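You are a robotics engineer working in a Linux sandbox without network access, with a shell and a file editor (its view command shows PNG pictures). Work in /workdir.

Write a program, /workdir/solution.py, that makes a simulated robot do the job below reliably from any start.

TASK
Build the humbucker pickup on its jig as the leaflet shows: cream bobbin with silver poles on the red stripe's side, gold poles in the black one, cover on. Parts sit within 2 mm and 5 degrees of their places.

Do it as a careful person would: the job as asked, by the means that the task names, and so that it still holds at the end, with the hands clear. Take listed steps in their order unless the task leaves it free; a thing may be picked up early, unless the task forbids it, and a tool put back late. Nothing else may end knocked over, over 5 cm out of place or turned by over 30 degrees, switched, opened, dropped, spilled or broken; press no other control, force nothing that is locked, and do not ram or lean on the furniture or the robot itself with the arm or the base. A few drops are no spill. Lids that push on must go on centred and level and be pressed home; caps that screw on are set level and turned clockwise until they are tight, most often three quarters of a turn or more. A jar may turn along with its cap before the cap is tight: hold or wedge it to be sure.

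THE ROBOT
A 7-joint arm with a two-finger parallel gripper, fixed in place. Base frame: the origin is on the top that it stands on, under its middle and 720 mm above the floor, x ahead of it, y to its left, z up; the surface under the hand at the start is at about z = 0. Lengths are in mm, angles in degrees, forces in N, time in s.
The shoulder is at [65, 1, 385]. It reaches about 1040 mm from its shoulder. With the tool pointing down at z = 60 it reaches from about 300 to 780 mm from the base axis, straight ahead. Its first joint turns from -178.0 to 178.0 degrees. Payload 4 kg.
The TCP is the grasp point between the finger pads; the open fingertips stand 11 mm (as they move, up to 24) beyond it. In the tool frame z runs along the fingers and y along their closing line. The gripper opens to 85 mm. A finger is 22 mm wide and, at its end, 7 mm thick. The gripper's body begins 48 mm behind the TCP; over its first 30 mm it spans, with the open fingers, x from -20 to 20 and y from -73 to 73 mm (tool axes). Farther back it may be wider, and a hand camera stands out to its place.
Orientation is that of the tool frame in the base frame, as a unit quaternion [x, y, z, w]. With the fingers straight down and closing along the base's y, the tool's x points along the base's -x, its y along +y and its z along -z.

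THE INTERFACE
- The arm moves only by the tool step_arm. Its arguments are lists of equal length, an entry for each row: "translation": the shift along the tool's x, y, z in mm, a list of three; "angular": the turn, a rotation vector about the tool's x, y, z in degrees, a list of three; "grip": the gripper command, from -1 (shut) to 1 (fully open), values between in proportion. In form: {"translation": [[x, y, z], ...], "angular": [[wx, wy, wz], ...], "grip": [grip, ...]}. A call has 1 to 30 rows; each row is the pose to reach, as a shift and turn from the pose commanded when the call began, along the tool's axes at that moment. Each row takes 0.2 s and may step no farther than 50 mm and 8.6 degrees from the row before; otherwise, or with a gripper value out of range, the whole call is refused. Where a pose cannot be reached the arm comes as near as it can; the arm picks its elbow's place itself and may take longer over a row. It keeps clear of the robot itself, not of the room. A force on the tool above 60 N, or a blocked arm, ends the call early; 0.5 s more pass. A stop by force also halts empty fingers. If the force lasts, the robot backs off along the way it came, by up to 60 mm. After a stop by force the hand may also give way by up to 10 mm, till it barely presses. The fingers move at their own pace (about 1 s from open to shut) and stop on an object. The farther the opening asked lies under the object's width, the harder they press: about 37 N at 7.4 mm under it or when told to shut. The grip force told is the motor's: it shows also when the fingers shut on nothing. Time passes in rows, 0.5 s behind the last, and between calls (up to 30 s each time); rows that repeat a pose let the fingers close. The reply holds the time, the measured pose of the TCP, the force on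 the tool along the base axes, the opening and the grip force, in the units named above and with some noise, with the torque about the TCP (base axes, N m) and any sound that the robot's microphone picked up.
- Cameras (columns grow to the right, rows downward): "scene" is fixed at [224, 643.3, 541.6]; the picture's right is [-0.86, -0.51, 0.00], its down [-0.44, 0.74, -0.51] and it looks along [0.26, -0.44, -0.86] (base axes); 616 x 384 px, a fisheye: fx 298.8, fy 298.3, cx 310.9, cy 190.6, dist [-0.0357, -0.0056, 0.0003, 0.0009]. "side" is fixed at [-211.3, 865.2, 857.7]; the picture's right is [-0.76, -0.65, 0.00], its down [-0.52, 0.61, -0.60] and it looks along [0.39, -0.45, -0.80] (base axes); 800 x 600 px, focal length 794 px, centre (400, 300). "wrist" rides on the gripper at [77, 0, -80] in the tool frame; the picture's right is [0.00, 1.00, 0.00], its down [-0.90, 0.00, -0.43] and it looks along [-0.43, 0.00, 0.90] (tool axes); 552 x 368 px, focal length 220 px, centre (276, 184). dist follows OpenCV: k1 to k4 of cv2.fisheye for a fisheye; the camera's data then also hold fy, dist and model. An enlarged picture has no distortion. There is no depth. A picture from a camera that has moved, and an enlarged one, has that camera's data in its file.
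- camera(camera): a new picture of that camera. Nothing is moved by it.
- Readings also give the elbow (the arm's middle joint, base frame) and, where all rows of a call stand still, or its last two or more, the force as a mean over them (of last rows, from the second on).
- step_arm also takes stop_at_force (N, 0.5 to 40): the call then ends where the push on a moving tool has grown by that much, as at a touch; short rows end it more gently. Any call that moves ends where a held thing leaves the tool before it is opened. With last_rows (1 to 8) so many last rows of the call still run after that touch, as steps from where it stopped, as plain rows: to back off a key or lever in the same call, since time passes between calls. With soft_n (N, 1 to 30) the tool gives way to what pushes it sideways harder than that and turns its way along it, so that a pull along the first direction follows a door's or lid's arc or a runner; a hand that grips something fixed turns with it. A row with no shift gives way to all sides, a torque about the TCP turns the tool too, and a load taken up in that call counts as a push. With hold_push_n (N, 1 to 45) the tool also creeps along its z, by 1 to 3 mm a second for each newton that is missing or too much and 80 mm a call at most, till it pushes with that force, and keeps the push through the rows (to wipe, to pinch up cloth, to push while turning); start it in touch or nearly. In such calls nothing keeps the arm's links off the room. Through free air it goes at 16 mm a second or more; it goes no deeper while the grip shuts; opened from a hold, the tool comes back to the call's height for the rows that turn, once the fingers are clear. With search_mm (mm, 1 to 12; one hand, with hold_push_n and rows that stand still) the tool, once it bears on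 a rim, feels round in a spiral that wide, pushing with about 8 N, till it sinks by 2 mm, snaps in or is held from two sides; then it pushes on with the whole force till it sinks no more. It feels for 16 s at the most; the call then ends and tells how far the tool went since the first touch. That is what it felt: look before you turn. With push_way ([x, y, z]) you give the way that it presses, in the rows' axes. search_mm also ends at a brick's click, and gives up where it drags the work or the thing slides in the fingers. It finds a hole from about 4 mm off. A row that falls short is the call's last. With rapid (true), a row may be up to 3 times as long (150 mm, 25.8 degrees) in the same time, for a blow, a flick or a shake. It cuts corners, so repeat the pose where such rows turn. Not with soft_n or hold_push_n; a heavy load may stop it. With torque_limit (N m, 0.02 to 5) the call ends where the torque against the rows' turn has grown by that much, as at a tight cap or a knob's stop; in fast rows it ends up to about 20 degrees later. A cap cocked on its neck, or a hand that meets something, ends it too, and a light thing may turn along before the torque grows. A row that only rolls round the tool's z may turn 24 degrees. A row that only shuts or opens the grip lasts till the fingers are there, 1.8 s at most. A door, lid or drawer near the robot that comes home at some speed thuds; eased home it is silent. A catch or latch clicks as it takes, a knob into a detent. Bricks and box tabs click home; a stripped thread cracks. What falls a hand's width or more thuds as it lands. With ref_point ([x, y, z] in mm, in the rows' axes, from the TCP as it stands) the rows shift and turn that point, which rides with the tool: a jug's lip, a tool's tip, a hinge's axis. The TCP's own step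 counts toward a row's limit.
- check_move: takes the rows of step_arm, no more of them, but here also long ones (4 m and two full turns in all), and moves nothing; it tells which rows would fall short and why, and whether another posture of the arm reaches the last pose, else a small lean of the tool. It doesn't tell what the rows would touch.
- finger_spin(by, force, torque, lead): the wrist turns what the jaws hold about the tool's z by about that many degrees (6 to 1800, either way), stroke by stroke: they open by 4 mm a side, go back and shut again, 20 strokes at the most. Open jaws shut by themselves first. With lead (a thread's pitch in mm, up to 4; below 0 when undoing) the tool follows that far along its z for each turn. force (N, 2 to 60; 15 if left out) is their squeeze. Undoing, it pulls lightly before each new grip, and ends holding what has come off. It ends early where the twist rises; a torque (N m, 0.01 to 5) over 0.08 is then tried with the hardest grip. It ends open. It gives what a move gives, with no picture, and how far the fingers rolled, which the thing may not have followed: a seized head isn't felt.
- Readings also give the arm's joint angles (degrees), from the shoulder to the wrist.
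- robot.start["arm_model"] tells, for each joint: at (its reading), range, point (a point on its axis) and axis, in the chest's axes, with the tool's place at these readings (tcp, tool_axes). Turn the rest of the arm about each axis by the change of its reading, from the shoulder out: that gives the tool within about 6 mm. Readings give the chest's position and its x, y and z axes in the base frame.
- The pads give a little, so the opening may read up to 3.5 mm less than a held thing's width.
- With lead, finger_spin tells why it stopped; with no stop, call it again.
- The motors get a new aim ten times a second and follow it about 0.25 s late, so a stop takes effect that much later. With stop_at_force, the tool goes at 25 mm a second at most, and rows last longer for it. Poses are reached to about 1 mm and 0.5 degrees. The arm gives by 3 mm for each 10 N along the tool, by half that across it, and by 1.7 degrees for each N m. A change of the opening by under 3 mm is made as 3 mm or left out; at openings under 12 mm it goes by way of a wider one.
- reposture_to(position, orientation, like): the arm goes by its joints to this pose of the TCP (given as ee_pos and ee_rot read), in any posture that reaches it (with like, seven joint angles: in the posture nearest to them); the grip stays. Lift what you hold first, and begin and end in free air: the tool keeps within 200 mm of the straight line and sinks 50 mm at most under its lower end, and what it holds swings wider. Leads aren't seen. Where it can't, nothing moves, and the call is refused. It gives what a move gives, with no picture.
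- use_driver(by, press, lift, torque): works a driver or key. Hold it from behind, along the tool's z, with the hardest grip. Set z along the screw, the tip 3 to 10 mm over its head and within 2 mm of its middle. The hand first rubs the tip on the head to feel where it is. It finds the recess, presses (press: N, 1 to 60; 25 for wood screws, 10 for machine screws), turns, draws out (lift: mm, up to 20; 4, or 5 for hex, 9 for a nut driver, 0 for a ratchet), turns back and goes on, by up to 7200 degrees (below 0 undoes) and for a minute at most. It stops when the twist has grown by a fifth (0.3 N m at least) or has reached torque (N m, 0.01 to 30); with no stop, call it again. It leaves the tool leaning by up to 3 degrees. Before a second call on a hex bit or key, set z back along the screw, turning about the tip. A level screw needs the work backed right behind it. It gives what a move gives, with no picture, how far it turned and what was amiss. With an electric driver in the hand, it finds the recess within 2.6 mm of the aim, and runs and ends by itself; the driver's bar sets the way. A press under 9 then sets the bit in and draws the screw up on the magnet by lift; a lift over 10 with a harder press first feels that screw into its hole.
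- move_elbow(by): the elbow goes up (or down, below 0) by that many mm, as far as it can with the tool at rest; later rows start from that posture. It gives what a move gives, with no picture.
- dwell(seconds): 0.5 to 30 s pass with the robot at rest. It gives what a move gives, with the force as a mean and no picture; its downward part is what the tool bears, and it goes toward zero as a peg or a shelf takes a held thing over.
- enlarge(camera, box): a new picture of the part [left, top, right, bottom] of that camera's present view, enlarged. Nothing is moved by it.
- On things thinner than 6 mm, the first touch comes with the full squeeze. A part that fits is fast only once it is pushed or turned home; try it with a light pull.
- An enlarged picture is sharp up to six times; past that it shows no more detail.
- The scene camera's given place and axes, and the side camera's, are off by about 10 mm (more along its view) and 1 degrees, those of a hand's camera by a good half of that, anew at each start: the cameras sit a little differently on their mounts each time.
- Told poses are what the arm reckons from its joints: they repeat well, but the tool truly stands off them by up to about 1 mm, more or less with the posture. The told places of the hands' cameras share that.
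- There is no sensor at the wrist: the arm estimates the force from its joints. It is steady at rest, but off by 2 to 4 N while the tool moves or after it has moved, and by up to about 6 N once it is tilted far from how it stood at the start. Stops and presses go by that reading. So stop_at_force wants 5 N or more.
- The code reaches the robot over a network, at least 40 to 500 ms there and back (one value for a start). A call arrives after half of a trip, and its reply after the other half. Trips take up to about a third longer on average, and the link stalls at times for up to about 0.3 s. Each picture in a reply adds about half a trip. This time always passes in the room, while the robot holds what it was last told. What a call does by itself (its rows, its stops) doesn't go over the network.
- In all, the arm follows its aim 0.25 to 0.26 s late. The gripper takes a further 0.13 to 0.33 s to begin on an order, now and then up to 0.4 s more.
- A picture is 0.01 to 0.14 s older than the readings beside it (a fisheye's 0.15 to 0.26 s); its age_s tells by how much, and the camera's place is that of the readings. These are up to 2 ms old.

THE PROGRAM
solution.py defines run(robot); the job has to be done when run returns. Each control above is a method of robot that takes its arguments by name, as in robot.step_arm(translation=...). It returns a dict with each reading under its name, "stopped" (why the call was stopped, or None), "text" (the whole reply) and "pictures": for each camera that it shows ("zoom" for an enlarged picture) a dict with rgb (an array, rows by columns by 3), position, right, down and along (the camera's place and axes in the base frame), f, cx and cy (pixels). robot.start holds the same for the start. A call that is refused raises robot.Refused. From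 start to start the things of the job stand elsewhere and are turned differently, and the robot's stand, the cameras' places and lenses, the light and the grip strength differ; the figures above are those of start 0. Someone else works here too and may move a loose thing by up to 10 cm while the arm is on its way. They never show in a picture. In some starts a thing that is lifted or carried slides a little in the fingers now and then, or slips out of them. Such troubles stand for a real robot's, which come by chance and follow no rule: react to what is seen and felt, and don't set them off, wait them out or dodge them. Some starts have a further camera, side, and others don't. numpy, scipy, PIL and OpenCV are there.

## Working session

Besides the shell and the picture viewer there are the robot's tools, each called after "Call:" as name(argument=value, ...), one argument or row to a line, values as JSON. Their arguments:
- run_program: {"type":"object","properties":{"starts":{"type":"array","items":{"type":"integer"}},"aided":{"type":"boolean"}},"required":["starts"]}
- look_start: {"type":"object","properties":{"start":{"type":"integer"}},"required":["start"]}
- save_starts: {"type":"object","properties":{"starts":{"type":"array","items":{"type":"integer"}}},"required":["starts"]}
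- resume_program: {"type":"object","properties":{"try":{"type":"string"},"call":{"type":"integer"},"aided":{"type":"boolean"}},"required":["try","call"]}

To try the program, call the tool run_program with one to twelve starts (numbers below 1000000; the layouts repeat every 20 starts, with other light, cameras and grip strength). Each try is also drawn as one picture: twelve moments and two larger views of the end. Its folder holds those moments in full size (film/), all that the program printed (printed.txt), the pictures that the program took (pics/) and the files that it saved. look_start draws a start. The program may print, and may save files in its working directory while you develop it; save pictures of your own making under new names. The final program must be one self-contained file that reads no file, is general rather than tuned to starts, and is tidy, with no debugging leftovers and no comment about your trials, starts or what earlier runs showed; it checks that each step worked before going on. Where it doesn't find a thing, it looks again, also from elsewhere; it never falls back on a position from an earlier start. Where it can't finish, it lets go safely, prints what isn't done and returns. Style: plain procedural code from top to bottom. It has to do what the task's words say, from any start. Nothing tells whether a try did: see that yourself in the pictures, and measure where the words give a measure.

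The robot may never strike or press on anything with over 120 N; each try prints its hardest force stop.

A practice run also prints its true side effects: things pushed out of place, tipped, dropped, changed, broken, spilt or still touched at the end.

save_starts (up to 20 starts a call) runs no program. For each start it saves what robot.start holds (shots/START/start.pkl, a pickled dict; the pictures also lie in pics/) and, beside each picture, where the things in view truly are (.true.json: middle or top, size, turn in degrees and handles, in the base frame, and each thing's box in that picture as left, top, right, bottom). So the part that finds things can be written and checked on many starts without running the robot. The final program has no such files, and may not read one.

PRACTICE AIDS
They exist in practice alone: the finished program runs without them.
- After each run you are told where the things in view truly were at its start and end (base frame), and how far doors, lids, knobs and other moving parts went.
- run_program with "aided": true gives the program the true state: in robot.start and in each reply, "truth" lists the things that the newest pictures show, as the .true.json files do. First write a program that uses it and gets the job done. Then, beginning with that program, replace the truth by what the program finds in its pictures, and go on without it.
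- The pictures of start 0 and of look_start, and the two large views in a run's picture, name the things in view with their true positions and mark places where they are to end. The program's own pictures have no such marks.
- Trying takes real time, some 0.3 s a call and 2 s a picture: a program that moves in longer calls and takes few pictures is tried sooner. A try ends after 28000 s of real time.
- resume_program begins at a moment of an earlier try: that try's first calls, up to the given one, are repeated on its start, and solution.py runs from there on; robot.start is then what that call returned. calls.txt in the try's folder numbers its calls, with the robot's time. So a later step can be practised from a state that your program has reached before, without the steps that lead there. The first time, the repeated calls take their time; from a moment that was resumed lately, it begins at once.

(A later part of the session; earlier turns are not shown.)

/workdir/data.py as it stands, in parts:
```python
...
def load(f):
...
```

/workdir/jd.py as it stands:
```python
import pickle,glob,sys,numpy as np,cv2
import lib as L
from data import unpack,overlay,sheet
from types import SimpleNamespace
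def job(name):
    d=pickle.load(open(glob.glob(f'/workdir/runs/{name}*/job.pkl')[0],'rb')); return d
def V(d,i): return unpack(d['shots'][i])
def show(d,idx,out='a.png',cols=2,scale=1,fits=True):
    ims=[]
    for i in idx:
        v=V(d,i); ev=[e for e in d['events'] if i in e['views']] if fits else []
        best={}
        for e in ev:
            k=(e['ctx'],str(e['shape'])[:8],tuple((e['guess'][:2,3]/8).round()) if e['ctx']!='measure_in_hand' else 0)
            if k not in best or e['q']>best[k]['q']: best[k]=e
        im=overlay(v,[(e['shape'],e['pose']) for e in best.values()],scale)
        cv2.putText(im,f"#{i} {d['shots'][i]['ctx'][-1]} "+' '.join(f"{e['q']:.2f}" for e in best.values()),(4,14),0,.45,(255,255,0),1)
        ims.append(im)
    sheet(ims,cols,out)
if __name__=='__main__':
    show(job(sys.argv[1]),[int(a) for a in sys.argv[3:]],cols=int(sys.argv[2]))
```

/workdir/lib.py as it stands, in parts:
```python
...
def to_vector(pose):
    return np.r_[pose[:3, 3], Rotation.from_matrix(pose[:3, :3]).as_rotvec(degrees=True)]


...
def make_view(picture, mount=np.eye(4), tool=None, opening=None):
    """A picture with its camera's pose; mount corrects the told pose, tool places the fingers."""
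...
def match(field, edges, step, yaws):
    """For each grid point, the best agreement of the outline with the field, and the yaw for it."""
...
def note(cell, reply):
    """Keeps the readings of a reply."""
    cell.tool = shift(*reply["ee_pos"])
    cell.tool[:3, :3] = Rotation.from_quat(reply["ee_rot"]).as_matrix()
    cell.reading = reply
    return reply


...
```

```bash
cd /workdir && awk '/> pick.*cover/{p=1} p' runs/032_start715/log.txt | grep "lowered\|in hand\|    jig \|at seat\|hold_push\|fit cover #\[[0-9]*, " | sed 's/ q\[[^]]*\]//' | cut -c1-200; echo; cat t20.py; cat t17.py; cat t19.py
```

```text
    in hand True [-1.5   0.   11.37  0.2  -0.07  0.32] cover q0.84 [ 100.3 -423.9   76.7] yaw -45.7 tilt 0.5 | off truth [ 0.4  0.1 -0.3] yaw -46.0 tilt 1
    jig True [ 100. -424.    0.] yaw 135.2 tilt 0.0  | off truth [ 1.  1. -0.] yaw 135.0 tilt 0
    lowered False  play -3.0 off [ 0.23  0.51 14.14]
    in hand True [-1.42  0.01 11.21  0.32  0.08  0.32] cover q0.84 [ 101.7 -425.2   75. ] yaw -44.9 tilt 0.3 | off truth [ 0.7 -0.2  0. ] yaw -45.0 tilt 0
    jig True [  99.9 -424.1    0. ] yaw 135.2 tilt 0.0  | off truth [ 0.9  0.9 -0. ] yaw 135.0 tilt 0
    lowered False  play -3.0 off [ 0.27 -0.32 14.  ]
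    in hand True [-1.37  0.01 11.15  0.35 -0.14  0.33] cover q0.84 [ 101.4 -425.1   75.6] yaw -44.5 tilt 0.3 | off truth [ 0.4 -0.1 -0.4] yaw -44.0 tilt 0
    jig True [  99.8 -424.4    0. ] yaw 135.2 tilt 0.0  | off truth [ 0.8  0.6 -0. ] yaw 135.0 tilt 0
    lowered False  play -3.0 off [-0.01 -0.22 13.25]
    in hand True [-1.34 -0.03 11.13  0.31 -0.55  0.33] cover q0.84 [ 100.7 -424.7   75.7] yaw -45.1 tilt 0.5 | off truth [ 0.7  0.3 -0.3] yaw -45.0 tilt 1
    jig True [  99.7 -424.2    0. ] yaw 135.1 tilt 0.0  | off truth [ 0.7  0.8 -0. ] yaw 135.0 tilt 0
    lowered False  play -3.0 off [ 0.61  0.04 14.16]
    in hand True [-1.39  0.   11.16  0.35 -0.56  0.33] cover q0.84 [ 101.4 -425.8   74.9] yaw -44.7 tilt 0.3 | off truth [ 0.4  0.2 -0.1] yaw -45.0 tilt 0
    jig True [  99.9 -424.3    0. ] yaw 135.2 tilt 0.0  | off truth [ 0.9  0.7 -0. ] yaw 135.0 tilt 0
    lowered False  play -3.0 off [-0.12  0.39 13.84]
    in hand True [-1.28 -0.   11.05  0.31 -1.03  0.35] cover q0.84 [ 102.2 -425.6   75.8] yaw -44.9 tilt 0.7 | off truth [ 0.1  0.5 -0.2] yaw -45.0 tilt 1
    jig True [  99.9 -424.2    0. ] yaw 135.1 tilt 0.0  | off truth [ 0.9  0.8 -0. ] yaw 135.0 tilt 0
    lowered False  play -3.0 off [ 0.27 -0.18 13.53]
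    in hand True [-1.32 -0.01 11.11  0.25 -1.42  0.3 ] cover q0.84 [ 101.1 -425.7   76. ] yaw -44.9 tilt 0.3 | off truth [ 1.   0.3 -0. ] yaw -45.0 tilt 0
    jig True [ 100.  -423.9    0. ] yaw 135.2 tilt 0.0  | off truth [ 1.   1.1 -0. ] yaw 135.0 tilt 0
    lowered True  play -3.0 off [ 0.55 -0.    0.96]
    jig True [ 100.7 -425.     0. ] yaw 134.9 tilt 0.0  | off truth [ 1.7  0.  -0. ] yaw 135.0 tilt 0
    at seat [ 0.08 -0.57  0.03  0.05  0.17  0.27] cover q0.84 [ 101.  -424.5   48.6] yaw 135.2 tilt 0.2 | off truth [ 0.1  0.4 -0.4] yaw -45.0 tilt 0
    jig True [ 101.  -425.1    0. ] yaw 135.0 tilt 0.0  | off truth [ 2.  -0.1 -0. ] yaw 135.0 tilt 0
     fit cover #[231, 232] q0.81 moved [ 0.39 -0.48 -0.13  1.05 -0.16  0.14]
    at seat [ 0.39 -0.48 -0.13  1.05 -0.16  0.14] cover q0.81 [ 101.1 -424.5   48.5] yaw 135.2 tilt 1.1 | off truth [-0.   0.4 -0.5] yaw -45.0 tilt 0

# end offsets against the jig alone, from the pictures of a clean run
import sys,glob,json,numpy as np,cv2
import lib as L
from PIL import Image
from types import SimpleNamespace as NS
from numpy.linalg import inv,norm
np.set_printoptions(precision=1,suppress=True,linewidth=200,floatmode='fixed')
_o=L.outline
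L.outline=lambda s,e: L.arc(0,0,0,4.05,32) if s=='ring' else _o(s,e)
def view(f,mount=np.eye(4)):
    j=json.load(open(f[:-4]+'.json')); j=j.get('camera',j) if isinstance(j.get('camera'),dict) else j
    v=L.make_view(dict(j,rgb=np.array(Image.open(f).convert('RGB'))),mount,opening=85.0); v.tool=v.told@inv(L.TOLD_MOUNT); return v
JIG={0:(180,470,-90),1:(389,290,45),2:(99,-424,135),3:(130,420,-90),4:(424,240,-135),5:(180,470,-90),6:(470,-180,180),7:(230,470,-90),8:(460,134,-135),9:(230,420,-90),10:(420,-180,180),11:(230,420,-90),12:(424,240,-135),13:(480,-70,0),14:(205,-389,135),15:(99,-424,135),16:(180,470,-90),17:(480,-70,0),18:(230,470,-90),19:(134,-389,135)}
for r in sorted(g for p in sys.argv[1:] for g in glob.glob(f'runs/{p}*')):
    fs=sorted(glob.glob(r+'/pics/*_zoom.png')); x,y,a=JIG[int(r.split('start')[1])%20]
    cell=NS(mount=np.eye(4),jig=L.shift(x,y)@L.turn(z=a))
    try: L.calibrate(cell,[view(f) for f in fs[:7]])
    except L.Trouble as e: print(r,'no calibration',e); continue
    vs=[view(f,cell.mount) for f in fs[-2:]]
    built=[NS(shape='cover',pose=cell.jig@L.shift(z=48.6)),NS(shape='plate',pose=cell.jig@L.shift(z=32.4))]
    jig,q=L.fit('jig',cell.jig,vs,(1,1,1.5,.7,.7,.5),(2,1.5,1,.7,.5),hidden=L.hidden_by(built))
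    cov,qc=L.fit('cover',jig@L.shift(z=48.6),vs,(1.5,1.5,1,1,1,1),(2,1.5,1,.7,.5))
    o=L.to_vector(inv(jig)@cov)
    P=np.array([(inv(jig)@L.fit('ring',jig@L.shift(x+o[0]/2,y+o[1]/2,51.5),vs,(.7,.7,.4,0,0,0),(1.2,1,.7,.5,.4))[0])[:2,3]-(x,y) for y in(-11,11) for x in L.HOLES_X])
    print(r[5:],f'q{q:.2f} {qc:.2f} cover',o[:2],f'{norm(o[:2]):.1f} yaw {o[5]:.1f} poles mean',P[:4].mean(0),P[4:].mean(0),f'worst {norm(P,axis=1).max():.1f}')
# fine offsets of parts against the jig alone, in each two-view examination
import sys,glob,pickle,numpy as np
from jd import *
from numpy.linalg import inv,norm
np.set_printoptions(precision=2,suppress=True,linewidth=200)
def P(shape,pose): return SimpleNamespace(shape=shape,pose=pose)
def stage_views(d):
    idx=[i for i,s in enumerate(d['shots']) if s['ctx'][-2:]==['examine','look_at_jig']]
    return [(a,b) for a,b in zip(idx[::2],idx[1::2]) if b==a+1]
def measure(d,pair):
    views=[V(d,i) for i in pair]
    ev=[e for e in d['events'] if e['views']==list(pair) and e['ctx']=='fit_jig']
    asm=[e for e in ev if not isinstance(e['shape'],str)][0]
    jig=[e for e in ev if isinstance(e['shape'],str) and e['shape']=='jig'][0]['pose']
    n=len(asm['shape'])-1
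    out={}
    for e in d['events']:
        if e['views']==list(pair) and e['ctx']=='seen_at_seat' and e['q']>0.4:
            o=L.to_vector(inv(jig)@e['pose'])
            k=(e['shape'],round(o[0]/19+.5) if e['shape']=='pole' else 0,int(np.sign(o[1])) if e['shape'] in('pole','bobbin') else 0)
            if e['shape']=='pole': o[0]-=(k[1]-.5)*19.05
            o[1]-=k[2]*11
            if e['shape']=='pole' and abs(o[2]-51.5)>1.5: continue
            if k not in out or e['q']>out[k][1]: out[k]=o,e['q']
    return jig,n,out
if __name__=='__main__':
  for f in sorted(g for p in sys.argv[1:] for g in glob.glob(f'runs/{p}*/job.pkl')):
    d=pickle.load(open(f,'rb')); print(f.split('/')[1])
    for pair in stage_views(d):
        jig,n,out=measure(d,pair)
        print('  ',n,jig[:3,3],' '.join(f"{k[0][:2]}({o[0]:.1f},{o[1]:.1f}{'' if k[0]=='pole' else f',{(o[5]+90)%180-90:.1f}'})" for k,(o,q) in sorted(out.items(),key=lambda t:(t[0][2],t[0][1]))))
from t17 import *
for f in sorted(g for p in sys.argv[1:] for g in glob.glob(f'runs/{p}*/job.pkl')):
    d=pickle.load(open(f,'rb')); prs=stage_views(d); line=[]
    for pair in prs:
        jig,n,out=measure(d,pair)
        o=[v[0] for k,v in out.items() if k[0] in('pole','plate','bobbin','cover')]
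        if o: line.append(f"{n}:{max(norm(v[:2]) for v in o):.1f}")
    print(f.split('/')[1],*line)
```

```bash
cd /workdir && grep "> insert\|lowered\|    jig \|^! \|station" runs/032_start715/log.txt | cut -c1-170 | head -120
```

```text
> find_station t0.0
   snap #0 ['find_station'] f299
   snap #1 ['find_station'] f353
   snap #2 ['find_station'] f440
   snap #3 ['find_station'] f387
   snap #4 ['find_station'] f409
   snap #5 ['find_station'] f592
   snap #6 ['find_station'] f588
station [  99.8 -423.8    0. ] yaw 135.0 tilt 0.0 | board [-0.1  9.7  0. ] yaw -0.0 tilt 0.0 | leaflet [ 27.4 171.6   0. ] yaw 4.0 tilt 0.0 | mount [-2.14  8.75  0.7  -0.
  (find_station cpu 5)
 > insert t113.8 baseplate
    jig True [  99.5 -423.6    0. ] yaw 135.1 tilt 0.0  | off truth [ 0.5  0.4 -0. ] yaw 135.0 tilt 0
    lowered False  play -3.0 off [-1.17  0.37  8.74]
    jig True [  99.8 -423.7    0. ] yaw 135.0 tilt 0.0  | off truth [ 0.8  0.3 -0. ] yaw 135.0 tilt 0
    lowered False  play -3.0 off [0.32 0.06 9.1 ]
    jig True [  99.7 -423.6    0. ] yaw 135.2 tilt 0.0  | off truth [ 0.7  0.4 -0. ] yaw 135.0 tilt 0
    lowered False  play -3.0 off [-0.32  1.39  8.64]
    jig True [  99.4 -423.8    0. ] yaw 135.2 tilt 0.0  | off truth [ 0.4  0.2 -0. ] yaw 135.0 tilt 0
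    lowered False  play -3.0 off [-0.77  0.14  8.5 ]
    jig True [  99.7 -423.9    0. ] yaw 135.1 tilt 0.0  | off truth [ 0.7  0.1 -0. ] yaw 135.0 tilt 0
    lowered False  play -3.0 off [-0.49  0.26  8.49]
    jig True [  99.5 -423.8    0. ] yaw 135.2 tilt 0.0  | off truth [ 0.5  0.2 -0. ] yaw 135.0 tilt 0
    lowered False  play -3.0 off [-0.57  0.26  8.86]
    jig True [  99.6 -423.6    0. ] yaw 135.1 tilt 0.0  | off truth [ 0.6  0.4 -0. ] yaw 135.0 tilt 0
    lowered True  play -3.0 off [ 2.17  0.53 -0.24]
    jig True [  99.8 -423.7    0. ] yaw 134.9 tilt 0.0  | off truth [ 0.8  0.3 -0. ] yaw 135.0 tilt 0
    jig True [  99.5 -423.6    0. ] yaw 135.0 tilt 0.0  | off truth [ 0.5  0.4 -0. ] yaw 135.0 tilt 0
 > insert t201.2 cream bobbin
    jig True [  99.4 -423.6    0. ] yaw 135.1 tilt 0.0  | off truth [ 0.4  0.4 -0. ] yaw 135.0 tilt 0
    lowered False  play -3.0 off [-0.58 -0.25 10.3 ]
    jig True [  99.4 -423.9    0. ] yaw 135.0 tilt 0.0  | off truth [ 0.4  0.1 -0. ] yaw 135.0 tilt 0
    lowered False  play -3.0 off [-0.09  0.22 10.46]
    jig True [  99.6 -423.8    0. ] yaw 135.1 tilt 0.0  | off truth [ 0.6  0.2 -0. ] yaw 135.0 tilt 0
    lowered False  play -3.0 off [ 0.54 -0.46 10.22]
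    jig True [  99.5 -423.7    0. ] yaw 135.0 tilt 0.0  | off truth [ 0.5  0.3 -0. ] yaw 135.0 tilt 0
    lowered False  play -3.0 off [-0.2   0.22 10.24]
    jig True [  99.4 -423.8    0. ] yaw 134.9 tilt 0.0  | off truth [ 0.4  0.2 -0. ] yaw 135.0 tilt 0
    lowered False  play -3.0 off [ 0.03 -0.37 10.31]
    jig True [  99.5 -423.7    0. ] yaw 134.9 tilt 0.0  | off truth [ 0.5  0.3 -0. ] yaw 135.0 tilt 0
    lowered False  play -3.0 off [-0.05 -0.14 10.48]
    jig True [  99.6 -423.8    0. ] yaw 135.0 tilt 0.0  | off truth [ 0.6  0.2 -0. ] yaw 135.0 tilt 0
    lowered True  play -3.0 off [ 2.62 -0.51  0.7 ]
    jig True [  99.6 -423.8    0. ] yaw 134.9 tilt 0.0  | off truth [ 0.6  0.2 -0. ] yaw 135.0 tilt 0
    jig True [  99.6 -423.5    0. ] yaw 135.1 tilt 0.0  | off truth [ 0.6  0.5 -0. ] yaw 135.0 tilt 0
 > insert t288.1 black bobbin
    jig True [  99.6 -423.5    0. ] yaw 135.2 tilt 0.0  | off truth [ 0.6  0.5 -0. ] yaw 135.0 tilt 0
    lowered False  play 5.0 off [0.2  0.28 9.68]
    jig True [  99.6 -423.5    0. ] yaw 135.2 tilt 0.0  | off truth [ 0.6  0.5 -0. ] yaw 135.0 tilt 0
    lowered False  play 5.0 off [-0.54 -0.44  9.86]
    jig True [  99.7 -423.6    0. ] yaw 135.1 tilt 0.0  | off truth [ 0.7  0.4 -0. ] yaw 135.0 tilt 0
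    lowered False  play 5.0 off [ 0.05 -0.24  9.78]
    jig True [  99.7 -423.6    0. ] yaw 135.2 tilt 0.0  | off truth [ 0.7  0.4 -0. ] yaw 135.0 tilt 0
    lowered False  play 6.0 off [ 0.4  -0.11  9.92]
    jig True [  99.8 -423.4    0. ] yaw 135.2 tilt 0.0  | off truth [ 0.8  0.6 -0. ] yaw 135.0 tilt 0
    lowered False  play 5.0 off [ 0.05 -0.01  9.88]
    jig True [  99.7 -423.8    0. ] yaw 135.1 tilt 0.0  | off truth [ 0.7  0.2 -0. ] yaw 135.0 tilt 0
    lowered False  play 5.0 off [ 0.09  0.26 10.04]
    jig True [  99.6 -423.6    0. ] yaw 135.1 tilt 0.0  | off truth [ 0.6  0.4 -0. ] yaw 135.0 tilt 0
    lowered True  play 5.0 off [ 2.42 -0.02  4.63]
    jig True [  99.9 -423.5    0. ] yaw 135.1 tilt 0.0  | off truth [ 0.9  0.5 -0. ] yaw 135.0 tilt 0
    jig True [  99.4 -423.6    0. ] yaw 135.0 tilt 0.0  | off truth [ 0.4  0.4 -0. ] yaw 135.0 tilt 0
 > insert t376.6 silver pole
    jig True [  99.6 -423.6    0. ] yaw 135.1 tilt 0.0  | off truth [ 0.6  0.4 -0. ] yaw 135.0 tilt 0
    lowered False  play 4.0 off [ 0.07  0.28 13.97]
    jig True [  99.6 -423.3    0. ] yaw 135.1 tilt 0.0  | off truth [ 0.6  0.7 -0. ] yaw 135.0 tilt 0
    lowered False  play 4.0 off [-0.16 -0.26 14.3 ]
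    jig True [  99.9 -423.7    0. ] yaw 135.0 tilt 0.0  | off truth [ 0.9  0.3 -0. ] yaw 135.0 tilt 0
    lowered False  play 5.0 off [-0.55 -0.27 14.29]
    jig True [  99.6 -423.4    0. ] yaw 135.0 tilt 0.0  | off truth [ 0.6  0.6 -0. ] yaw 135.0 tilt 0
    lowered False  play 5.0 off [-0.19  0.06 14.07]
    jig True [  99.9 -423.4    0. ] yaw 134.9 tilt 0.0  | off truth [ 0.9  0.6 -0. ] yaw 135.0 tilt 0
    lowered False  play 5.0 off [-0.27 -0.3  14.31]
    jig True [  99.7 -423.5    0. ] yaw 135.0 tilt 0.0  | off truth [ 0.7  0.5 -0. ] yaw 135.0 tilt 0
    lowered False  play 5.0 off [-0.09 -0.18 14.2 ]
    jig True [  99.9 -423.6    0. ] yaw 134.8 tilt 0.0  | off truth [ 0.9  0.4 -0. ] yaw 135.0 tilt 0
    lowered True  play 5.0 off [ 2.73 -0.55  4.01]
    jig True [  99.9 -423.5    0. ] yaw 134.9 tilt 0.0  | off truth [ 0.9  0.5 -0. ] yaw 135.0 tilt 0
 > insert t456.5 silver pole
    jig True [  99.6 -423.5    0. ] yaw 135.0 tilt 0.0  | off truth [ 0.6  0.5 -0. ] yaw 135.0 tilt 0
    lowered False  play 5.0 off [-0.53  0.21 13.87]
    jig True [  99.5 -423.6    0. ] yaw 135.0 tilt 0.0  | off truth [ 0.5  0.4 -0. ] yaw 135.0 tilt 0
    lowered False  play 5.0 off [ 0.17  0.11 13.9 ]
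    jig True [  99.4 -423.6    0. ] yaw 135.0 tilt 0.0  | off truth [ 0.4  0.4 -0. ] yaw 135.0 tilt 0
    lowered False  play 5.0 off [-0.64  0.14 13.84]
    jig True [  99.6 -423.6    0. ] yaw 135.0 tilt 0.0  | off truth [ 0.6  0.4 -0. ] yaw 135.0 tilt 0
    lowered False  play 5.0 off [-0.44  0.09 13.93]
    jig True [  99.5 -423.6    0. ] yaw 135.0 tilt 0.0  | off truth [ 0.5  0.4 -0. ] yaw 135.0 tilt 0
    lowered False  play 5.0 off [-0.2  -0.15 14.19]
    jig True [  99.7 -423.5    0. ] yaw 135.0 tilt 0.0  | off truth [ 0.7  0.5 -0. ] yaw 135.0 tilt 0
    lowered False  play 5.0 off [-0.13  0.24 14.16]
    jig True [  99.7 -423.7    0. ] yaw 135.0 tilt 0.0  | off truth [ 0.7  0.3 -0. ] yaw 135.0 tilt 0
    lowered True  play 5.0 off [ 2.76 -0.17  3.77]
    jig True [  99.8 -423.7    0. ] yaw 135.0 tilt 0.0  | off truth [ 0.8  0.3 -0. ] yaw 135.0 tilt 0
 > insert t537.0 silver pole
    jig True [  99.8 -423.6    0. ] yaw 135.1 tilt 0.0  | off truth [ 0.8  0.4 -0. ] yaw 135.0 tilt 0
    lowered False  play 4.0 off [-0.17  0.7  13.32]
    jig True [  99.9 -423.7    0. ] yaw 135.1 tilt 0.0  | off truth [ 0.9  0.3 -0. ] yaw 135.0 tilt 0
    lowered False  play 4.0 off [ 0.4  -0.37 13.69]
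    jig True [ 100.1 -423.6    0. ] yaw 135.1 tilt 0.0  | off truth [ 1.1  0.4 -0. ] yaw 135.0 tilt 0
    lowered False  play 4.0 off [-0.17  0.72 13.55]
    jig True [  99.9 -423.7    0. ] yaw 135.1 tilt 0.0  | off truth [ 0.9  0.3 -0. ] yaw 135.0 tilt 0
    lowered False  play 5.0 off [-0.1  -0.19 13.8 ]
    jig True [  99.6 -423.7    0. ] yaw 135.1 tilt 0.0  | off truth [ 0.6  0.3 -0. ] yaw 135.0 tilt 0
    lowered False  play 5.0 off [-0.05 -0.25 14.03]
    jig True [  99.9 -423.7    0. ] yaw 135.1 tilt 0.0  | off truth [ 0.9  0.3 -0. ] yaw 135.0 tilt 0
    lowered False  play 5.0 off [-0.45  0.19 13.89]
    jig True [  99.8 -423.6    0. ] yaw 135.2 tilt 0.0  | off truth [ 0.8  0.4 -0. ] yaw 135.0 tilt 0
    lowered True  play 5.0 off [ 0.78 -0.31  5.1 ]
    jig True [ 100.  -423.7    0. ] yaw 135.0 tilt 0.0  | off truth [ 1.   0.3 -0. ] yaw 135.0 tilt 0
 > insert t681.1 silver pole
    jig True [  99.9 -423.9    0. ] yaw 135.0 tilt 0.0  | off truth [ 0.9  0.1 -0. ] yaw 135.0 tilt 0
    lowered False  play 5.0 off [-0.1   0.46 13.98]
    jig True [ 100.  -423.8    0. ] yaw 135.1 tilt 0.0  | off truth [ 1.   0.2 -0. ] yaw 135.0 tilt 0
    lowered False  play 5.0 off [-0.17  0.3  13.88]
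    jig True [ 100.  -423.9    0. ] yaw 135.0 tilt 0.0  | off truth [ 1.   0.1 -0. ] yaw 135.0 tilt 0
    lowered True  play 5.0 off [0.54 0.01 4.73]
    jig True [ 100.3 -424.3    0. ] yaw 135.0 tilt 0.0  | off truth [ 1.3 -0.3 -0. ] yaw 135.0 tilt 0
    jig True [ 100.2 -424.1    0. ] yaw 134.9 tilt 0.0  | off truth [ 1.2 -0.1 -0. ] yaw 135.0 tilt 0
 > insert t735.9 gold pole
    jig True [ 100.2 -424.2    0. ] yaw 134.9 tilt 0.0  | off truth [ 1.2 -0.2 -0. ] yaw 135.0 tilt 0
```

```bash
cd /workdir; cat > t31.py <<'EOF'
import glob,pickle,numpy as np, lib as L
from numpy.linalg import inv
from types import SimpleNamespace as NS
np.set_printoptions(precision=2,suppress=True,linewidth=200,floatmode='fixed')
for f in sorted(glob.glob('shots/*/start.pkl'),key=lambda f:int(f.split('/')[1])):
    s=pickle.load(open(f,'rb')); c=NS(); L.note(c,s)
    v=L.make_view(s['pictures']['wrist'])
    m=inv(c.tool)@v.told
    print(f.split('/')[1], m[:3,3], L.to_vector(inv(L.TOLD_MOUNT)@m), v.focal, v.centre, v.rgb.shape)
EOF
python3 t31.py; grep -n "TOLD_MOUNT\|CAMERA_AT" src/*.py
```

```text
0 [ 76.80  -0.30 -79.80] [-0.30  0.09  0.27 -0.00  0.03  0.20] [220.50 220.50] [275.50 183.50] (368, 552, 3)
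1 [ 76.50  -0.05 -79.90] [-0.05  0.41  0.31  0.07  0.01  0.03] [220.50 220.50] [275.50 183.50] (368, 552, 3)
2 [ 76.04  -0.10 -78.85] [-0.10  0.37  1.45  0.02 -0.01  0.04] [220.50 220.50] [275.50 183.50] (368, 552, 3)
3 [ 76.70   0.01 -79.90] [ 0.01  0.23  0.22 -0.03 -0.04 -0.05] [220.50 220.50] [275.50 183.50] (368, 552, 3)
4 [ 77.30  -0.10 -79.50] [-0.10 -0.49  0.32 -0.08 -0.10 -0.13] [220.50 220.50] [275.50 183.50] (368, 552, 3)
5 [ 76.60  -0.26 -79.80] [-0.26  0.27  0.35 -0.05  0.06 -0.01] [220.50 220.50] [275.50 183.50] (368, 552, 3)
6 [ 76.80   0.30 -79.70] [ 0.30  0.05  0.36 -0.03 -0.02  0.07] [220.50 220.50] [275.50 183.50] (368, 552, 3)
7 [ 76.90   0.35 -79.70] [ 0.35 -0.04  0.31  0.06  0.12  0.04] [220.50 220.50] [275.50 183.50] (368, 552, 3)
8 [ 76.60  -0.20 -79.80] [-0.20  0.28  0.35  0.07  0.03 -0.02] [220.50 220.50] [275.50 183.50] (368, 552, 3)
9 [ 77.30  -0.60 -79.70] [-0.60 -0.40  0.14  0.01  0.05  0.01] [220.50 220.50] [275.50 183.50] (368, 552, 3)
10 [ 76.90  -0.15 -79.80] [-0.15  0.00  0.22 -0.04  0.03 -0.06] [220.50 220.50] [275.50 183.50] (368, 552, 3)
11 [ 76.90   0.25 -79.50] [ 0.25 -0.13  0.49 -0.04  0.04 -0.00] [220.50 220.50] [275.50 183.50] (368, 552, 3)
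12 [ 77.60   0.10 -79.60] [ 0.10 -0.71  0.10 -0.09 -0.02  0.03] [220.50 220.50] [275.50 183.50] (368, 552, 3)
13 [ 77.30   0.20 -79.70] [ 0.20 -0.40  0.14  0.10 -0.06 -0.05] [220.50 220.50] [275.50 183.50] (368, 552, 3)
14 [ 76.60   0.10 -79.70] [ 0.10  0.23  0.44 -0.01  0.03  0.08] [220.50 220.50] [275.50 183.50] (368, 552, 3)
15 [ 76.90  -0.20 -79.70] [-0.20 -0.04  0.31  0.04 -0.05  0.10] [220.50 220.50] [275.50 183.50] (368, 552, 3)
16 [ 77.60   0.16 -80.10] [ 0.16 -0.50 -0.35  0.07 -0.06 -0.07] [220.50 220.50] [275.50 183.50] (368, 552, 3)
17 [ 76.50   0.00 -79.80] [-0.00  0.37  0.40  0.01  0.06 -0.04] [220.50 220.50] [275.50 183.50] (368, 552, 3)
18 [ 76.70  -0.01 -80.00] [-0.01  0.27  0.13 -0.06 -0.02  0.02] [220.50 220.50] [275.50 183.50] (368, 552, 3)
19 [ 77.00   0.23 -79.60] [ 0.23 -0.17  0.36 -0.07  0.06 -0.07] [220.50 220.50] [275.50 183.50] (368, 552, 3)
40 [ 76.80  -0.20 -80.10] [-0.20  0.22 -0.00  0.07  0.00  0.04] [220.50 220.50] [275.50 183.50] (368, 552, 3)
43 [ 77.40   0.16 -79.70] [ 0.16 -0.49  0.10 -0.07 -0.16 -0.04] [220.50 220.50] [275.50 183.50] (368, 552, 3)
45 [ 77.30  -0.30 -79.60] [-0.30 -0.44  0.23 -0.02  0.01 -0.07] [220.50 220.50] [275.50 183.50] (368, 552, 3)
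47 [ 76.60  -0.30 -79.60] [-0.30  0.19  0.53  0.05  0.04  0.01] [220.50 220.50] [275.50 183.50] (368, 552, 3)
49 [ 77.30   0.30 -79.70] [ 0.30 -0.40  0.14 -0.09  0.09  0.02] [220.50 220.50] [275.50 183.50] (368, 552, 3)
51 [ 76.50  -0.20 -79.90] [-0.20  0.41  0.31  0.08  0.04 -0.06] [220.50 220.50] [275.50 183.50] (368, 552, 3)
56 [ 76.66   0.25 -79.85] [ 0.25  0.24  0.28 -0.02  0.07  0.07] [220.50 220.50] [275.50 183.50] (368, 552, 3)
58 [ 76.88   0.00 -79.91] [-0.00  0.07  0.13  0.02  0.02 -0.04] [220.50 220.50] [275.50 183.50] (368, 552, 3)
60 [ 76.50  -0.30 -79.70] [-0.30  0.32  0.49 -0.08  0.02  0.05] [220.50 220.50] [275.50 183.50] (368, 552, 3)
63 [ 76.50   0.00 -79.90] [-0.00  0.41  0.31 -0.01 -0.01  0.00] [220.50 220.50] [275.50 183.50] (368, 552, 3)
65 [ 77.00   0.00 -79.70] [ 0.00 -0.13  0.27  0.07 -0.02  0.02] [220.50 220.50] [275.50 183.50] (368, 552, 3)
67 [ 77.20  -0.45 -79.70] [-0.45 -0.31  0.19  0.08  0.10 -0.07] [220.50 220.50] [275.50 183.50] (368, 552, 3)
69 [ 76.84   0.30 -79.95] [ 0.30  0.12  0.11  0.08 -0.11  0.04] [220.50 220.50] [275.50 183.50] (368, 552, 3)
71 [ 77.10   0.10 -79.70] [ 0.10 -0.22  0.23 -0.08  0.03  0.09] [220.50 220.50] [275.50 183.50] (368, 552, 3)
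76 [ 77.20   0.20 -79.70] [ 0.20 -0.31  0.18 -0.00 -0.04  0.01] [220.50 220.50] [275.50 183.50] (368, 552, 3)
78 [ 76.90   0.25 -79.80] [ 0.25  0.00  0.22  0.05  0.08 -0.03] [220.50 220.50] [275.50 183.50] (368, 552, 3)
83 [ 77.10  -0.10 -79.80] [-0.10 -0.18  0.14 -0.09  0.05  0.05] [220.50 220.50] [275.50 183.50] (368, 552, 3)
103 [ 77.00   0.20 -80.00] [ 0.20 -0.00  0.00 -0.09 -0.00  0.05] [220.50 220.50] [275.50 183.50] (368, 552, 3)
123 [ 77.20   0.64 -79.60] [ 0.64 -0.35  0.27  0.06 -0.07  0.12] [220.50 220.50] [275.50 183.50] (368, 552, 3)
143 [ 76.60  -0.05 -79.70] [-0.05  0.23  0.44 -0.08 -0.05 -0.06] [220.50 220.50] [275.50 183.50] (368, 552, 3)
src/1_geometry.py:45:CAMERA_AT = np.array([77.0, 0.0, -80.0])
src/4_room.py:66:    camera = apply(shift(*CAMERA_AT) @ turn(y=-25.5), box_points((-13, -13, -26), (13, 13, 0), 13))
src/5_motion.py:191:TOLD_MOUNT = shift(*CAMERA_AT) @ turn(y=-25.47) @ turn(z=90)
src/5_motion.py:196:    return SimpleNamespace(**{**vars(cell.lens), "pose": tool @ TOLD_MOUNT @ cell.mount,
src/5_motion.py:210:    view.tool = view.told @ inv(TOLD_MOUNT)
src/5_motion.py:228:        tool = shift(*middle + (offset + back + outward * move * offset[2]) * farther) @ facing @ shift(*-CAMERA_AT)
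```

Call:
save_starts(
  starts=[715,701,700,714,702,703],
)

```text
shots/715: start.pkl, pics/000_scene.true.json, pics/000_wrist.true.json, pics/000_side.true.json
shots/701: start.pkl, pics/000_scene.true.json, pics/000_wrist.true.json, pics/000_side.true.json
shots/700: start.pkl, pics/000_scene.true.json, pics/000_wrist.true.json, pics/000_side.true.json
shots/714: start.pkl, pics/000_scene.true.json, pics/000_wrist.true.json, pics/000_side.true.json
shots/702: start.pkl, pics/000_scene.true.json, pics/000_wrist.true.json, pics/000_side.true.json
shots/703: start.pkl, pics/000_scene.true.json, pics/000_wrist.true.json, pics/000_side.true.json
```

```bash
cd /workdir && python3 t31.py | tail -6; cat > t32.py <<'EOF'
# tool pose from the picture against the last reading, per snap
import re,sys,glob,pickle,numpy as np
np.set_printoptions(precision=1,suppress=True,linewidth=200,floatmode='fixed')
def arr(s): return np.array(s.split(),float)
for r in sorted(g for p in sys.argv[1:] for g in glob.glob(f'runs/{p}*/job.pkl')):
    d=pickle.load(open(r,'rb')); out=[]
    for l in open(r.replace('job.pkl','log.txt')):
        m=re.match(r'   send n\d+ t[\d.]+ \[([^\]]*)\] yaw.*err \[([^\]]*)\].*q\[([^\]]*)\]',l)
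        if m: pos=arr(m[1])+arr(m[2]); q=m[3]
        m=re.match(r'   snap #(\d+) (\S+)',l)
        if m:
            T=d['shots'][int(m[1])]['tool']; out.append((T[:3,:3].T@(T[:3,3]-pos),m[1],m[2],q,pos))
    D=np.array([o[0] for o in out])
    print(r.split('/')[1],len(D),'median',np.median(D,0),'sd',D.std(0),'max',np.abs(D).max(0))
    if len(sys.argv)==2 and 'start' in sys.argv[1]:
        for o in out[::6]: print('   ',*o)
EOF
python3 t32.py 032_start715; python3 t32.py 022 024 026 027 032
```

```text
700 [ 76.50   0.15 -79.60] [ 0.15  0.28  0.58 -0.11  0.01  0.03] [220.50 220.50] [275.50 183.50] (368, 552, 3)
701 [ 77.10   0.20 -79.70] [ 0.20 -0.22  0.23 -0.07 -0.05  0.08] [220.50 220.50] [275.50 183.50] (368, 552, 3)
702 [ 76.86   0.00 -79.45] [ 0.00 -0.11  0.56 -0.03  0.03 -0.02] [220.50 220.50] [275.50 183.50] (368, 552, 3)
703 [ 76.70  -0.19 -79.60] [-0.19  0.10  0.49 -0.04 -0.08 -0.12] [220.50 220.50] [275.50 183.50] (368, 552, 3)
714 [ 76.60   0.10 -79.70] [ 0.10  0.23  0.44 -0.03 -0.03  0.06] [220.50 220.50] [275.50 183.50] (368, 552, 3)
715 [ 78.20  -0.10 -79.00] [-0.10 -1.51  0.39 -0.10  0.06 -0.00] [220.50 220.50] [275.50 183.50] (368, 552, 3)
032_start715 233 median [ 1.8 -0.2  1.2] sd [0.3 0.2 0.2] max [2.3 0.7 1.6]
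    [ 1.4 -0.0  1.1] 0 ['find_station'] -90, 26, -1, 89, 0, 65, -45 [  67.9 -471.2  319.7]
    [ 1.2 -0.1  1.0] 6 ['find_station'] -54, 48, 31, 83, -27, 57, -42 [ 235.0 -520.0  180.0]
    [1.7 0.0 1.0] 12 ['inspect'] -56, 52, 10, 66, -9, 62, 22 [ 358.3 -533.5  185.0]
    [1.2 0.1 1.0] 18 ['inspect'] -107, 29, 28, 120, -23, 36, 15 [-158.5 -292.7  185.6]
    [ 1.9 -0.3  1.1] 24 ['measure_in_hand'] -81, 47, 5, 110, -7, 23, 46 [ 101.2 -424.0   70.6]
    [ 2.0 -0.2  1.3] 30 ['measure_in_hand'] -81, 47, 4, 110, -7, 24, 46 [ 100.9 -424.5   70.8]
    [ 1.3 -0.1  1.3] 36 ['look_at_jig'] -69, 36, 24, 128, -38, 24, -10 [  78.4 -337.4  125.1]
    [ 2.1 -0.1  1.2] 42 ['insert'] -80, 44, 5, 113, -8, 23, 47 [ 108.5 -416.4   86.2]
    [ 1.7 -0.2  1.2] 48 ['insert'] -80, 45, 4, 112, -8, 24, 46 [ 108.7 -418.1   86.1]
    [ 1.9 -0.0  1.4] 54 ['try_step'] -80, 41, 5, 113, -7, 25, 45 [ 107.7 -415.0  107.5]
    [ 1.9 -0.2  1.2] 60 ['measure_in_hand'] -82, 45, 5, 110, -8, 26, 48 [  92.6 -432.6   90.4]
    [ 1.6 -0.3  1.2] 66 ['measure_in_hand'] -82, 45, 5, 109, -8, 26, 48 [  93.7 -432.7   90.1]
    [ 1.8 -0.3  1.4] 72 ['try_step'] -82, 41, 6, 110, -7, 29, 48 [  91.4 -430.5  116.0]
    [1.7 0.1 1.0] 78 ['insert'] -78, 45, 4, 108, -7, 28, 43 [ 127.7 -436.3   95.7]
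    [ 1.9 -0.2  0.8] 84 ['insert'] -78, 45, 5, 108, -7, 27, 42 [ 127.9 -436.0   94.7]
    [ 2.0 -0.3  1.5] 90 ['insert'] -78, 44, 4, 108, -7, 27, 43 [ 128.1 -437.0   95.3]
    [1.9 0.0 1.2] 96 ['measure_in_hand'] -81, 44, 3, 111, -5, 26, 43 [ 115.6 -423.5   95.1]
    [ 1.8 -0.0  1.1] 102 ['measure_in_hand'] -80, 44, 4, 111, -5, 25, 41 [ 116.5 -423.6   94.8]
    [ 2.2 -0.2  1.0] 108 ['try_step'] -80, 41, 4, 112, -4, 27, 41 [ 114.0 -420.6  116.1]
    [ 1.9 -0.2  1.4] 114 ['insert'] -83, 43, 2, 113, -4, 24, 43 [ 102.1 -410.4   96.2]
    [ 1.7 -0.0  1.2] 120 ['insert'] -83, 43, 2, 114, -4, 24, 43 [ 102.8 -409.8   95.6]
    [ 2.0 -0.3  1.5] 126 ['try_step'] -83, 40, 2, 113, -3, 27, 43 [ 101.1 -409.1  117.7]
    [ 1.5 -0.3  1.1] 132 ['inspect'] -78, 42, 20, 126, -47, 19, 4 [  39.5 -345.7   85.0]
    [ 2.1 -0.3  1.1] 138 ['insert'] -81, 42, 6, 117, -11, 22, 51 [  88.2 -396.4   94.7]
    [ 1.3 -0.4  0.7] 144 ['look_at_jig'] -52, 46, 34, 104, -37, 41, -28 [ 187.8 -445.0  124.6]
    [ 1.9 -0.1  1.1] 150 ['measure_in_hand'] -77, 46, 10, 105, -13, 30, 49 [ 113.0 -451.9   94.5]
    [2.0 0.0 1.3] 156 ['measure_in_hand'] -77, 46, 9, 105, -12, 30, 49 [ 113.8 -451.2   95.0]
    [ 1.9 -0.2  1.3] 162 ['confirm'] -71, 43, -1, 142, -10, -5, 50 [ 150.4 -247.3   69.6]
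    [1.9 0.3 1.5] 168 ['insert'] -80, 45, 8, 109, -12, 27, 51 [ 100.6 -438.9   94.1]
    [1.6 0.1 1.2] 174 ['insert'] -79, 45, 8, 108, -11, 28, 50 [ 101.3 -439.1   94.2]
    [ 2.2 -0.4  1.2] 180 ['measure_in_hand'] -82, 44, 6, 112, -10, 25, 52 [  85.1 -424.7   95.6]
    [ 1.6 -0.3  1.4] 186 ['try_step'] -81, 41, 7, 111, -9, 28, 51 [  86.4 -425.5  117.0]
    [ 1.9 -0.3  0.6] 192 ['measure_in_hand'] -69, 78, 49, 77, 152, -83, -136 [ -27.0 -363.8   58.3]
    [ 2.3 -0.3  1.2] 198 ['measure_in_hand'] -71, 45, 25, 114, 143, -30, -102 [  73.1 -412.5   95.5]
    [ 1.9 -0.1  1.2] 204 ['measure_in_hand'] -70, 46, 27, 114, 140, -30, -100 [  73.6 -413.5   94.8]
    [ 1.8 -0.2  1.1] 210 ['try_step'] -65, 43, 33, 115, 138, -33, -98 [  71.9 -409.6  115.7]
    [ 2.0 -0.3  1.1] 216 ['insert'] -68, 46, 24, 111, 144, -30, -108 [  99.7 -423.8   89.1]
    [ 1.6 -0.2  1.3] 222 ['insert'] -67, 47, 26, 112, 141, -30, -105 [ 100.3 -424.5   88.1]
    [ 1.6 -0.7  1.2] 228 ['insert'] -67, 47, 26, 113, 138, -29, -101 [ 100.3 -425.6   88.2]
022_start212 100 median [-0.2  0.4  0.3] sd [0.3 0.2 0.2] max [0.8 0.9 0.8]
022_start213 91 median [-0.4 -0.5  0.3] sd [0.3 0.3 0.2] max [0.9 0.8 0.9]
022_start214 105 median [0.2 0.1 0.4] sd [0.2 0.3 0.2] max [0.8 0.6 0.9]
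022_start215 107 median [-0.2  0.2  0.3] sd [0.3 0.2 0.2] max [0.7 0.8 0.7]
022_start216 91 median [-0.4 -0.3  0.3] sd [0.2 0.3 0.2] max [1.0 0.8 1.0]
022_start217 93 median [-0.3 -0.0  0.3] sd [0.2 0.2 0.2] max [0.6 0.7 0.7]
022_start218 98 median [-0.3 -0.2  0.1] sd [0.2 0.3 0.2] max [0.7 0.7 0.5]
022_start219 120 median [ 0.1 -0.1  0.3] sd [0.3 0.3 0.2] max [0.6 0.9 0.7]
022_start224 95 median [-0.1  0.1  0.4] sd [0.3 0.2 0.2] max [0.9 0.8 1.0]
022_start225 112 median [-0.1  0.2  0.3] sd [0.3 0.2 0.2] max [0.9 0.6 1.0]
022_start228 97 median [-0.0  0.1  0.4] sd [0.3 0.2 0.2] max [0.5 0.7 0.9]
022_start230 91 median [-0.1 -0.2  0.2] sd [0.2 0.2 0.2] max [0.8 0.8 0.8]
024_start412 111 median [-0.3 -0.1  0.3] sd [0.2 0.2 0.2] max [0.7 0.6 0.8]
024_start413 95 median [ 0.2 -0.0  0.3] sd [0.2 0.3 0.2] max [0.6 0.8 0.8]
024_start414 93 median [-0.0 -0.2  0.2] sd [0.2 0.1 0.2] max [0.6 0.5 0.6]
024_start415 112 median [-0.0  0.2  0.3] sd [0.3 0.2 0.2] max [0.7 0.5 0.7]
024_start416 94 median [-0.2 -0.3  0.3] sd [0.2 0.2 0.2] max [0.7 0.8 0.8]
024_start417 97 median [ 0.1 -0.3  0.4] sd [0.3 0.2 0.2] max [0.8 0.8 0.9]
024_start418 102 median [-0.2  0.0  0.4] sd [0.2 0.2 0.2] max [0.7 0.4 1.1]
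024_start419 102 median [-0.2  0.3  0.4] sd [0.3 0.2 0.2] max [0.7 0.6 0.7]
024_start423 101 median [0.1 0.1 0.3] sd [0.2 0.2 0.2] max [0.6 0.6 0.9]
024_start424 93 median [-0.3  0.1  0.2] sd [0.3 0.2 0.2] max [0.7 0.6 0.6]
024_start428 93 median [-0.1 -0.3  0.3] sd [0.2 0.2 0.2] max [0.7 0.7 0.8]
024_start430 91 median [-0.5 -0.2  0.3] sd [0.2 0.3 0.2] max [1.0 0.7 0.7]
026_start600 94 median [-0.2  0.3  0.3] sd [0.3 0.2 0.2] max [0.6 0.6 0.8]
026_start601 104 median [-0.2  0.2  0.3] sd [0.2 0.2 0.2] max [0.8 0.9 0.8]
026_start605 116 median [-0.3  0.1  0.2] sd [0.2 0.3 0.2] max [1.1 0.7 0.9]
026_start610 100 median [-0.2  0.2  0.3] sd [0.4 0.2 0.3] max [0.8 0.7 1.1]
026_start613 98 median [ 0.1 -0.2  0.2] sd [0.2 0.2 0.2] max [0.6 0.6 0.6]
026_start619 112 median [ 0.2 -0.1  0.3] sd [0.3 0.3 0.2] max [0.6 0.8 1.0]
027_start509 102 median [ 0.3 -0.2  0.4] sd [0.2 0.3 0.2] max [0.8 1.0 0.8]
027_start623 118 median [0.1 0.2 0.4] sd [0.3 0.3 0.2] max [0.8 0.7 0.8]
032_start701 97 median [ 0.1 -0.3  0.3] sd [0.2 0.2 0.2] max [0.6 1.1 0.8]
032_start715 233 median [ 1.8 -0.2  1.2] sd [0.3 0.2 0.2] max [2.3 0.7 1.6]
```

```bash
cd /workdir; cat > t33.py <<'EOF'
# insertion outcome against the offset believed with the old (picture) and the new (reading) tool pose
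import re,sys,glob,pickle,numpy as np
np.set_printoptions(precision=2,suppress=True,linewidth=200,floatmode='fixed')
def arr(s): return np.array(s.split(),float)
rows=[]
for r in sorted(g for p in sys.argv[1:] for g in glob.glob(f'runs/{p}*/job.pkl')):
    d=pickle.load(open(r,'rb')); J=d['jig'][:3,:3]; felt=False
    for l in open(r.replace('job.pkl','log.txt')):
        m=re.match(r'   send n\d+ t[\d.]+ \[([^\]]*)\] yaw.*err \[([^\]]*)\]',l)
        if m: pos=arr(m[1])+arr(m[2]); felt|='hold_push' in l
        m=re.match(r' *> insert t[\d.]+ (.*)',l)
        if m: name=m[1].split()[-1]; k=0
        m=re.match(r"   snap #(\d+) \['measure_in_hand",l)
        if m: T=d['shots'][int(m[1])]['tool']; diff=T[:3,3]-pos; felt=False
        m=re.match(r'    lowered (\w+) .*off \[([^\]]*)\]',l)
        if m:
            off=J@arr(m[2]); R=T[:3,:3]; k+=1
            off[2]=0; dd=diff.copy(); dd[2]=0
            if not felt: rows.append((r.split('/')[1],name,k,m[1]=='True',(R.T@off)[:2],(R.T@(off+dd))[:2]))
print(len(rows))
for name in ('baseplate','bobbin','pole','cover'):
    for skip in (True,):
        S=[x for x in rows if x[1]==name and '715' not in x[0]]
        ok=np.array([x[3] for x in S]); A=np.array([x[4] for x in S]); B=np.array([x[5] for x in S])
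        print(name,len(S),'first-try misses',sum(not x[3] for x in S if x[2]==1),'of',sum(x[2]==1 for x in S))
        print('   ok   old',A[ok].mean(0),A[ok].std(0),' new',B[ok].mean(0),B[ok].std(0))
        for x in S:
            if not x[3]: print('   miss',x[0],x[2],'old',x[4],'new',x[5])
EOF
python3 t33.py 022 024 026 027 032
```

```text
502
baseplate 42 first-try misses 3 of 33
   ok   old [0.19 0.23] [0.36 0.26]  new [0.04 0.19] [0.37 0.35]
   miss 022_start214 1 old [ 0.04 -0.35] new [ 0.49 -0.29]
   miss 022_start214 2 old [0.51 0.23] new [0.84 0.71]
   miss 022_start228 1 old [-0.03  0.63] new [-0.07  0.73]
   miss 022_start228 2 old [ 0.66 -0.23] new [ 0.60 -0.15]
   miss 027_start623 1 old [-0.10  0.11] new [0.29 0.35]
   miss 027_start623 2 old [-0.38  0.03] new [-0.25  0.55]
   miss 027_start623 3 old [ 0.15 -0.05] new [0.53 0.26]
   miss 027_start623 4 old [-0.58  0.33] new [-0.60  0.53]
   miss 027_start623 5 old [ 0.03 -0.22] new [0.47 0.00]
   miss 027_start623 6 old [-0.08  0.25] new [0.20 0.36]
bobbin 71 first-try misses 3 of 66
   ok   old [0.10 0.06] [0.33 0.24]  new [-0.06  0.05] [0.46 0.35]
   miss 022_start214 1 old [-0.02 -0.06] new [0.50 0.31]
   miss 022_start214 2 old [-0.53 -0.02] new [-0.29  0.05]
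   miss 022_start224 1 old [0.50 0.15] new [0.44 0.48]
   miss 022_start224 2 old [1.10 0.18] new [0.96 0.46]
   miss 026_start601 1 old [0.63 0.76] new [0.05 1.20]
pole 288 first-try misses 21 of 264
   ok   old [-0.04  0.01] [0.28 0.29]  new [-0.15 -0.01] [0.35 0.41]
   miss 022_start212 1 old [-0.02  0.16] new [-0.12  0.55]
   miss 022_start214 1 old [-0.63  0.36] new [-0.28  0.44]
   miss 022_start214 2 old [0.58 0.29] new [0.82 0.53]
   miss 022_start214 1 old [0.29 0.42] new [0.96 0.59]
   miss 024_start413 1 old [ 0.37 -0.82] new [ 0.64 -0.44]
   miss 024_start414 1 old [0.76 0.45] new [0.97 0.47]
   miss 024_start417 1 old [0.68 0.00] new [ 0.69 -0.75]
   miss 024_start417 1 old [0.22 0.11] new [ 0.43 -0.31]
   miss 024_start417 1 old [ 0.62 -0.22] new [ 0.74 -0.65]
   miss 024_start423 1 old [0.17 0.34] new [0.10 0.62]
   miss 024_start423 2 old [0.42 0.09] new [0.29 0.13]
   miss 024_start423 1 old [0.05 0.46] new [0.24 0.65]
   miss 024_start423 1 old [0.21 0.27] new [0.39 0.35]
   miss 026_start600 1 old [0.30 0.07] new [0.19 0.57]
   miss 026_start610 1 old [0.10 0.09] new [0.15 0.32]
   miss 026_start619 1 old [0.71 0.11] new [1.14 0.12]
   miss 026_start619 2 old [ 0.16 -0.16] new [ 0.48 -0.41]
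   miss 026_start619 1 old [0.40 0.36] new [0.75 0.20]
   miss 026_start619 1 old [0.30 0.40] new [0.73 0.44]
   miss 027_start509 1 old [0.37 0.72] new [0.85 0.94]
   miss 027_start509 1 old [0.42 0.06] new [ 0.67 -0.34]
   miss 027_start623 1 old [ 0.43 -0.27] new [ 0.73 -0.09]
   miss 032_start701 1 old [0.15 0.32] new [0.48 0.20]
   miss 032_start701 1 old [0.11 0.05] new [ 0.00 -0.21]
cover 33 first-try misses 0 of 33
   ok   old [0.30 0.09] [0.41 0.33]  new [0.22 0.05] [0.46 0.50]
```

```bash
cd /workdir && cat >> t33.py <<'EOF'
from scipy.optimize import minimize
print()
for names in (('pole',),('baseplate','bobbin')):
  for col,label in ((4,'old'),(5,'new')):
    S=[x for x in rows if x[1] in names and '715' not in x[0]]
    ok=np.array([x[3] for x in S]); B=np.array([x[col] for x in S])
    def nll(p):
        z=(p[2]-np.linalg.norm(B-p[:2],axis=1))/abs(p[3]); return np.logaddexp(0,np.where(ok,-z,z)).sum()+(p[:2]**2).sum()/2/0.3**2
    r=minimize(nll,[0,0,1,.2],method='Nelder-Mead'); print(names,label,r.x,round(r.fun,1))
EOF
python3 t33.py 022 024 026 027 032 | tail -4; grep -n "view\.tool\|\.tool = " src/*.py
```

```text
('pole',) old [-0.39 -0.15  1.09  0.18] 64.7
('pole',) new [-0.63 -0.16  1.38  0.17] 53.0
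('baseplate', 'bobbin') old [0.17 0.18 1.09 0.34] 42.5
('baseplate', 'bobbin') new [-0.26 -0.24  1.47  0.38] 39.4
src/3_vision.py:54:    if view.tool is not None:
src/3_vision.py:55:        into = inv(view.tool)
src/5_motion.py:5:    cell.tool = shift(*reply["ee_pos"])
src/5_motion.py:210:    view.tool = view.told @ inv(TOLD_MOUNT)
src/9_job.py:205:    pads = view.tool @ shift(z=tip_reach(SIZE[part.shape][1]) - 4)
src/9_job.py:206:    guesses = [pads @ shift(slide, 0, sink) @ turn(y=swing) @ inv(pads) @ view.tool @ part.in_hand
src/9_job.py:211:    part.in_hand = shift(SHINE_OFFSET * (part.shape == "pole")) @ inv(view.tool) @ pose
src/9_job.py:212:    part.pose = view.tool @ part.in_hand
```

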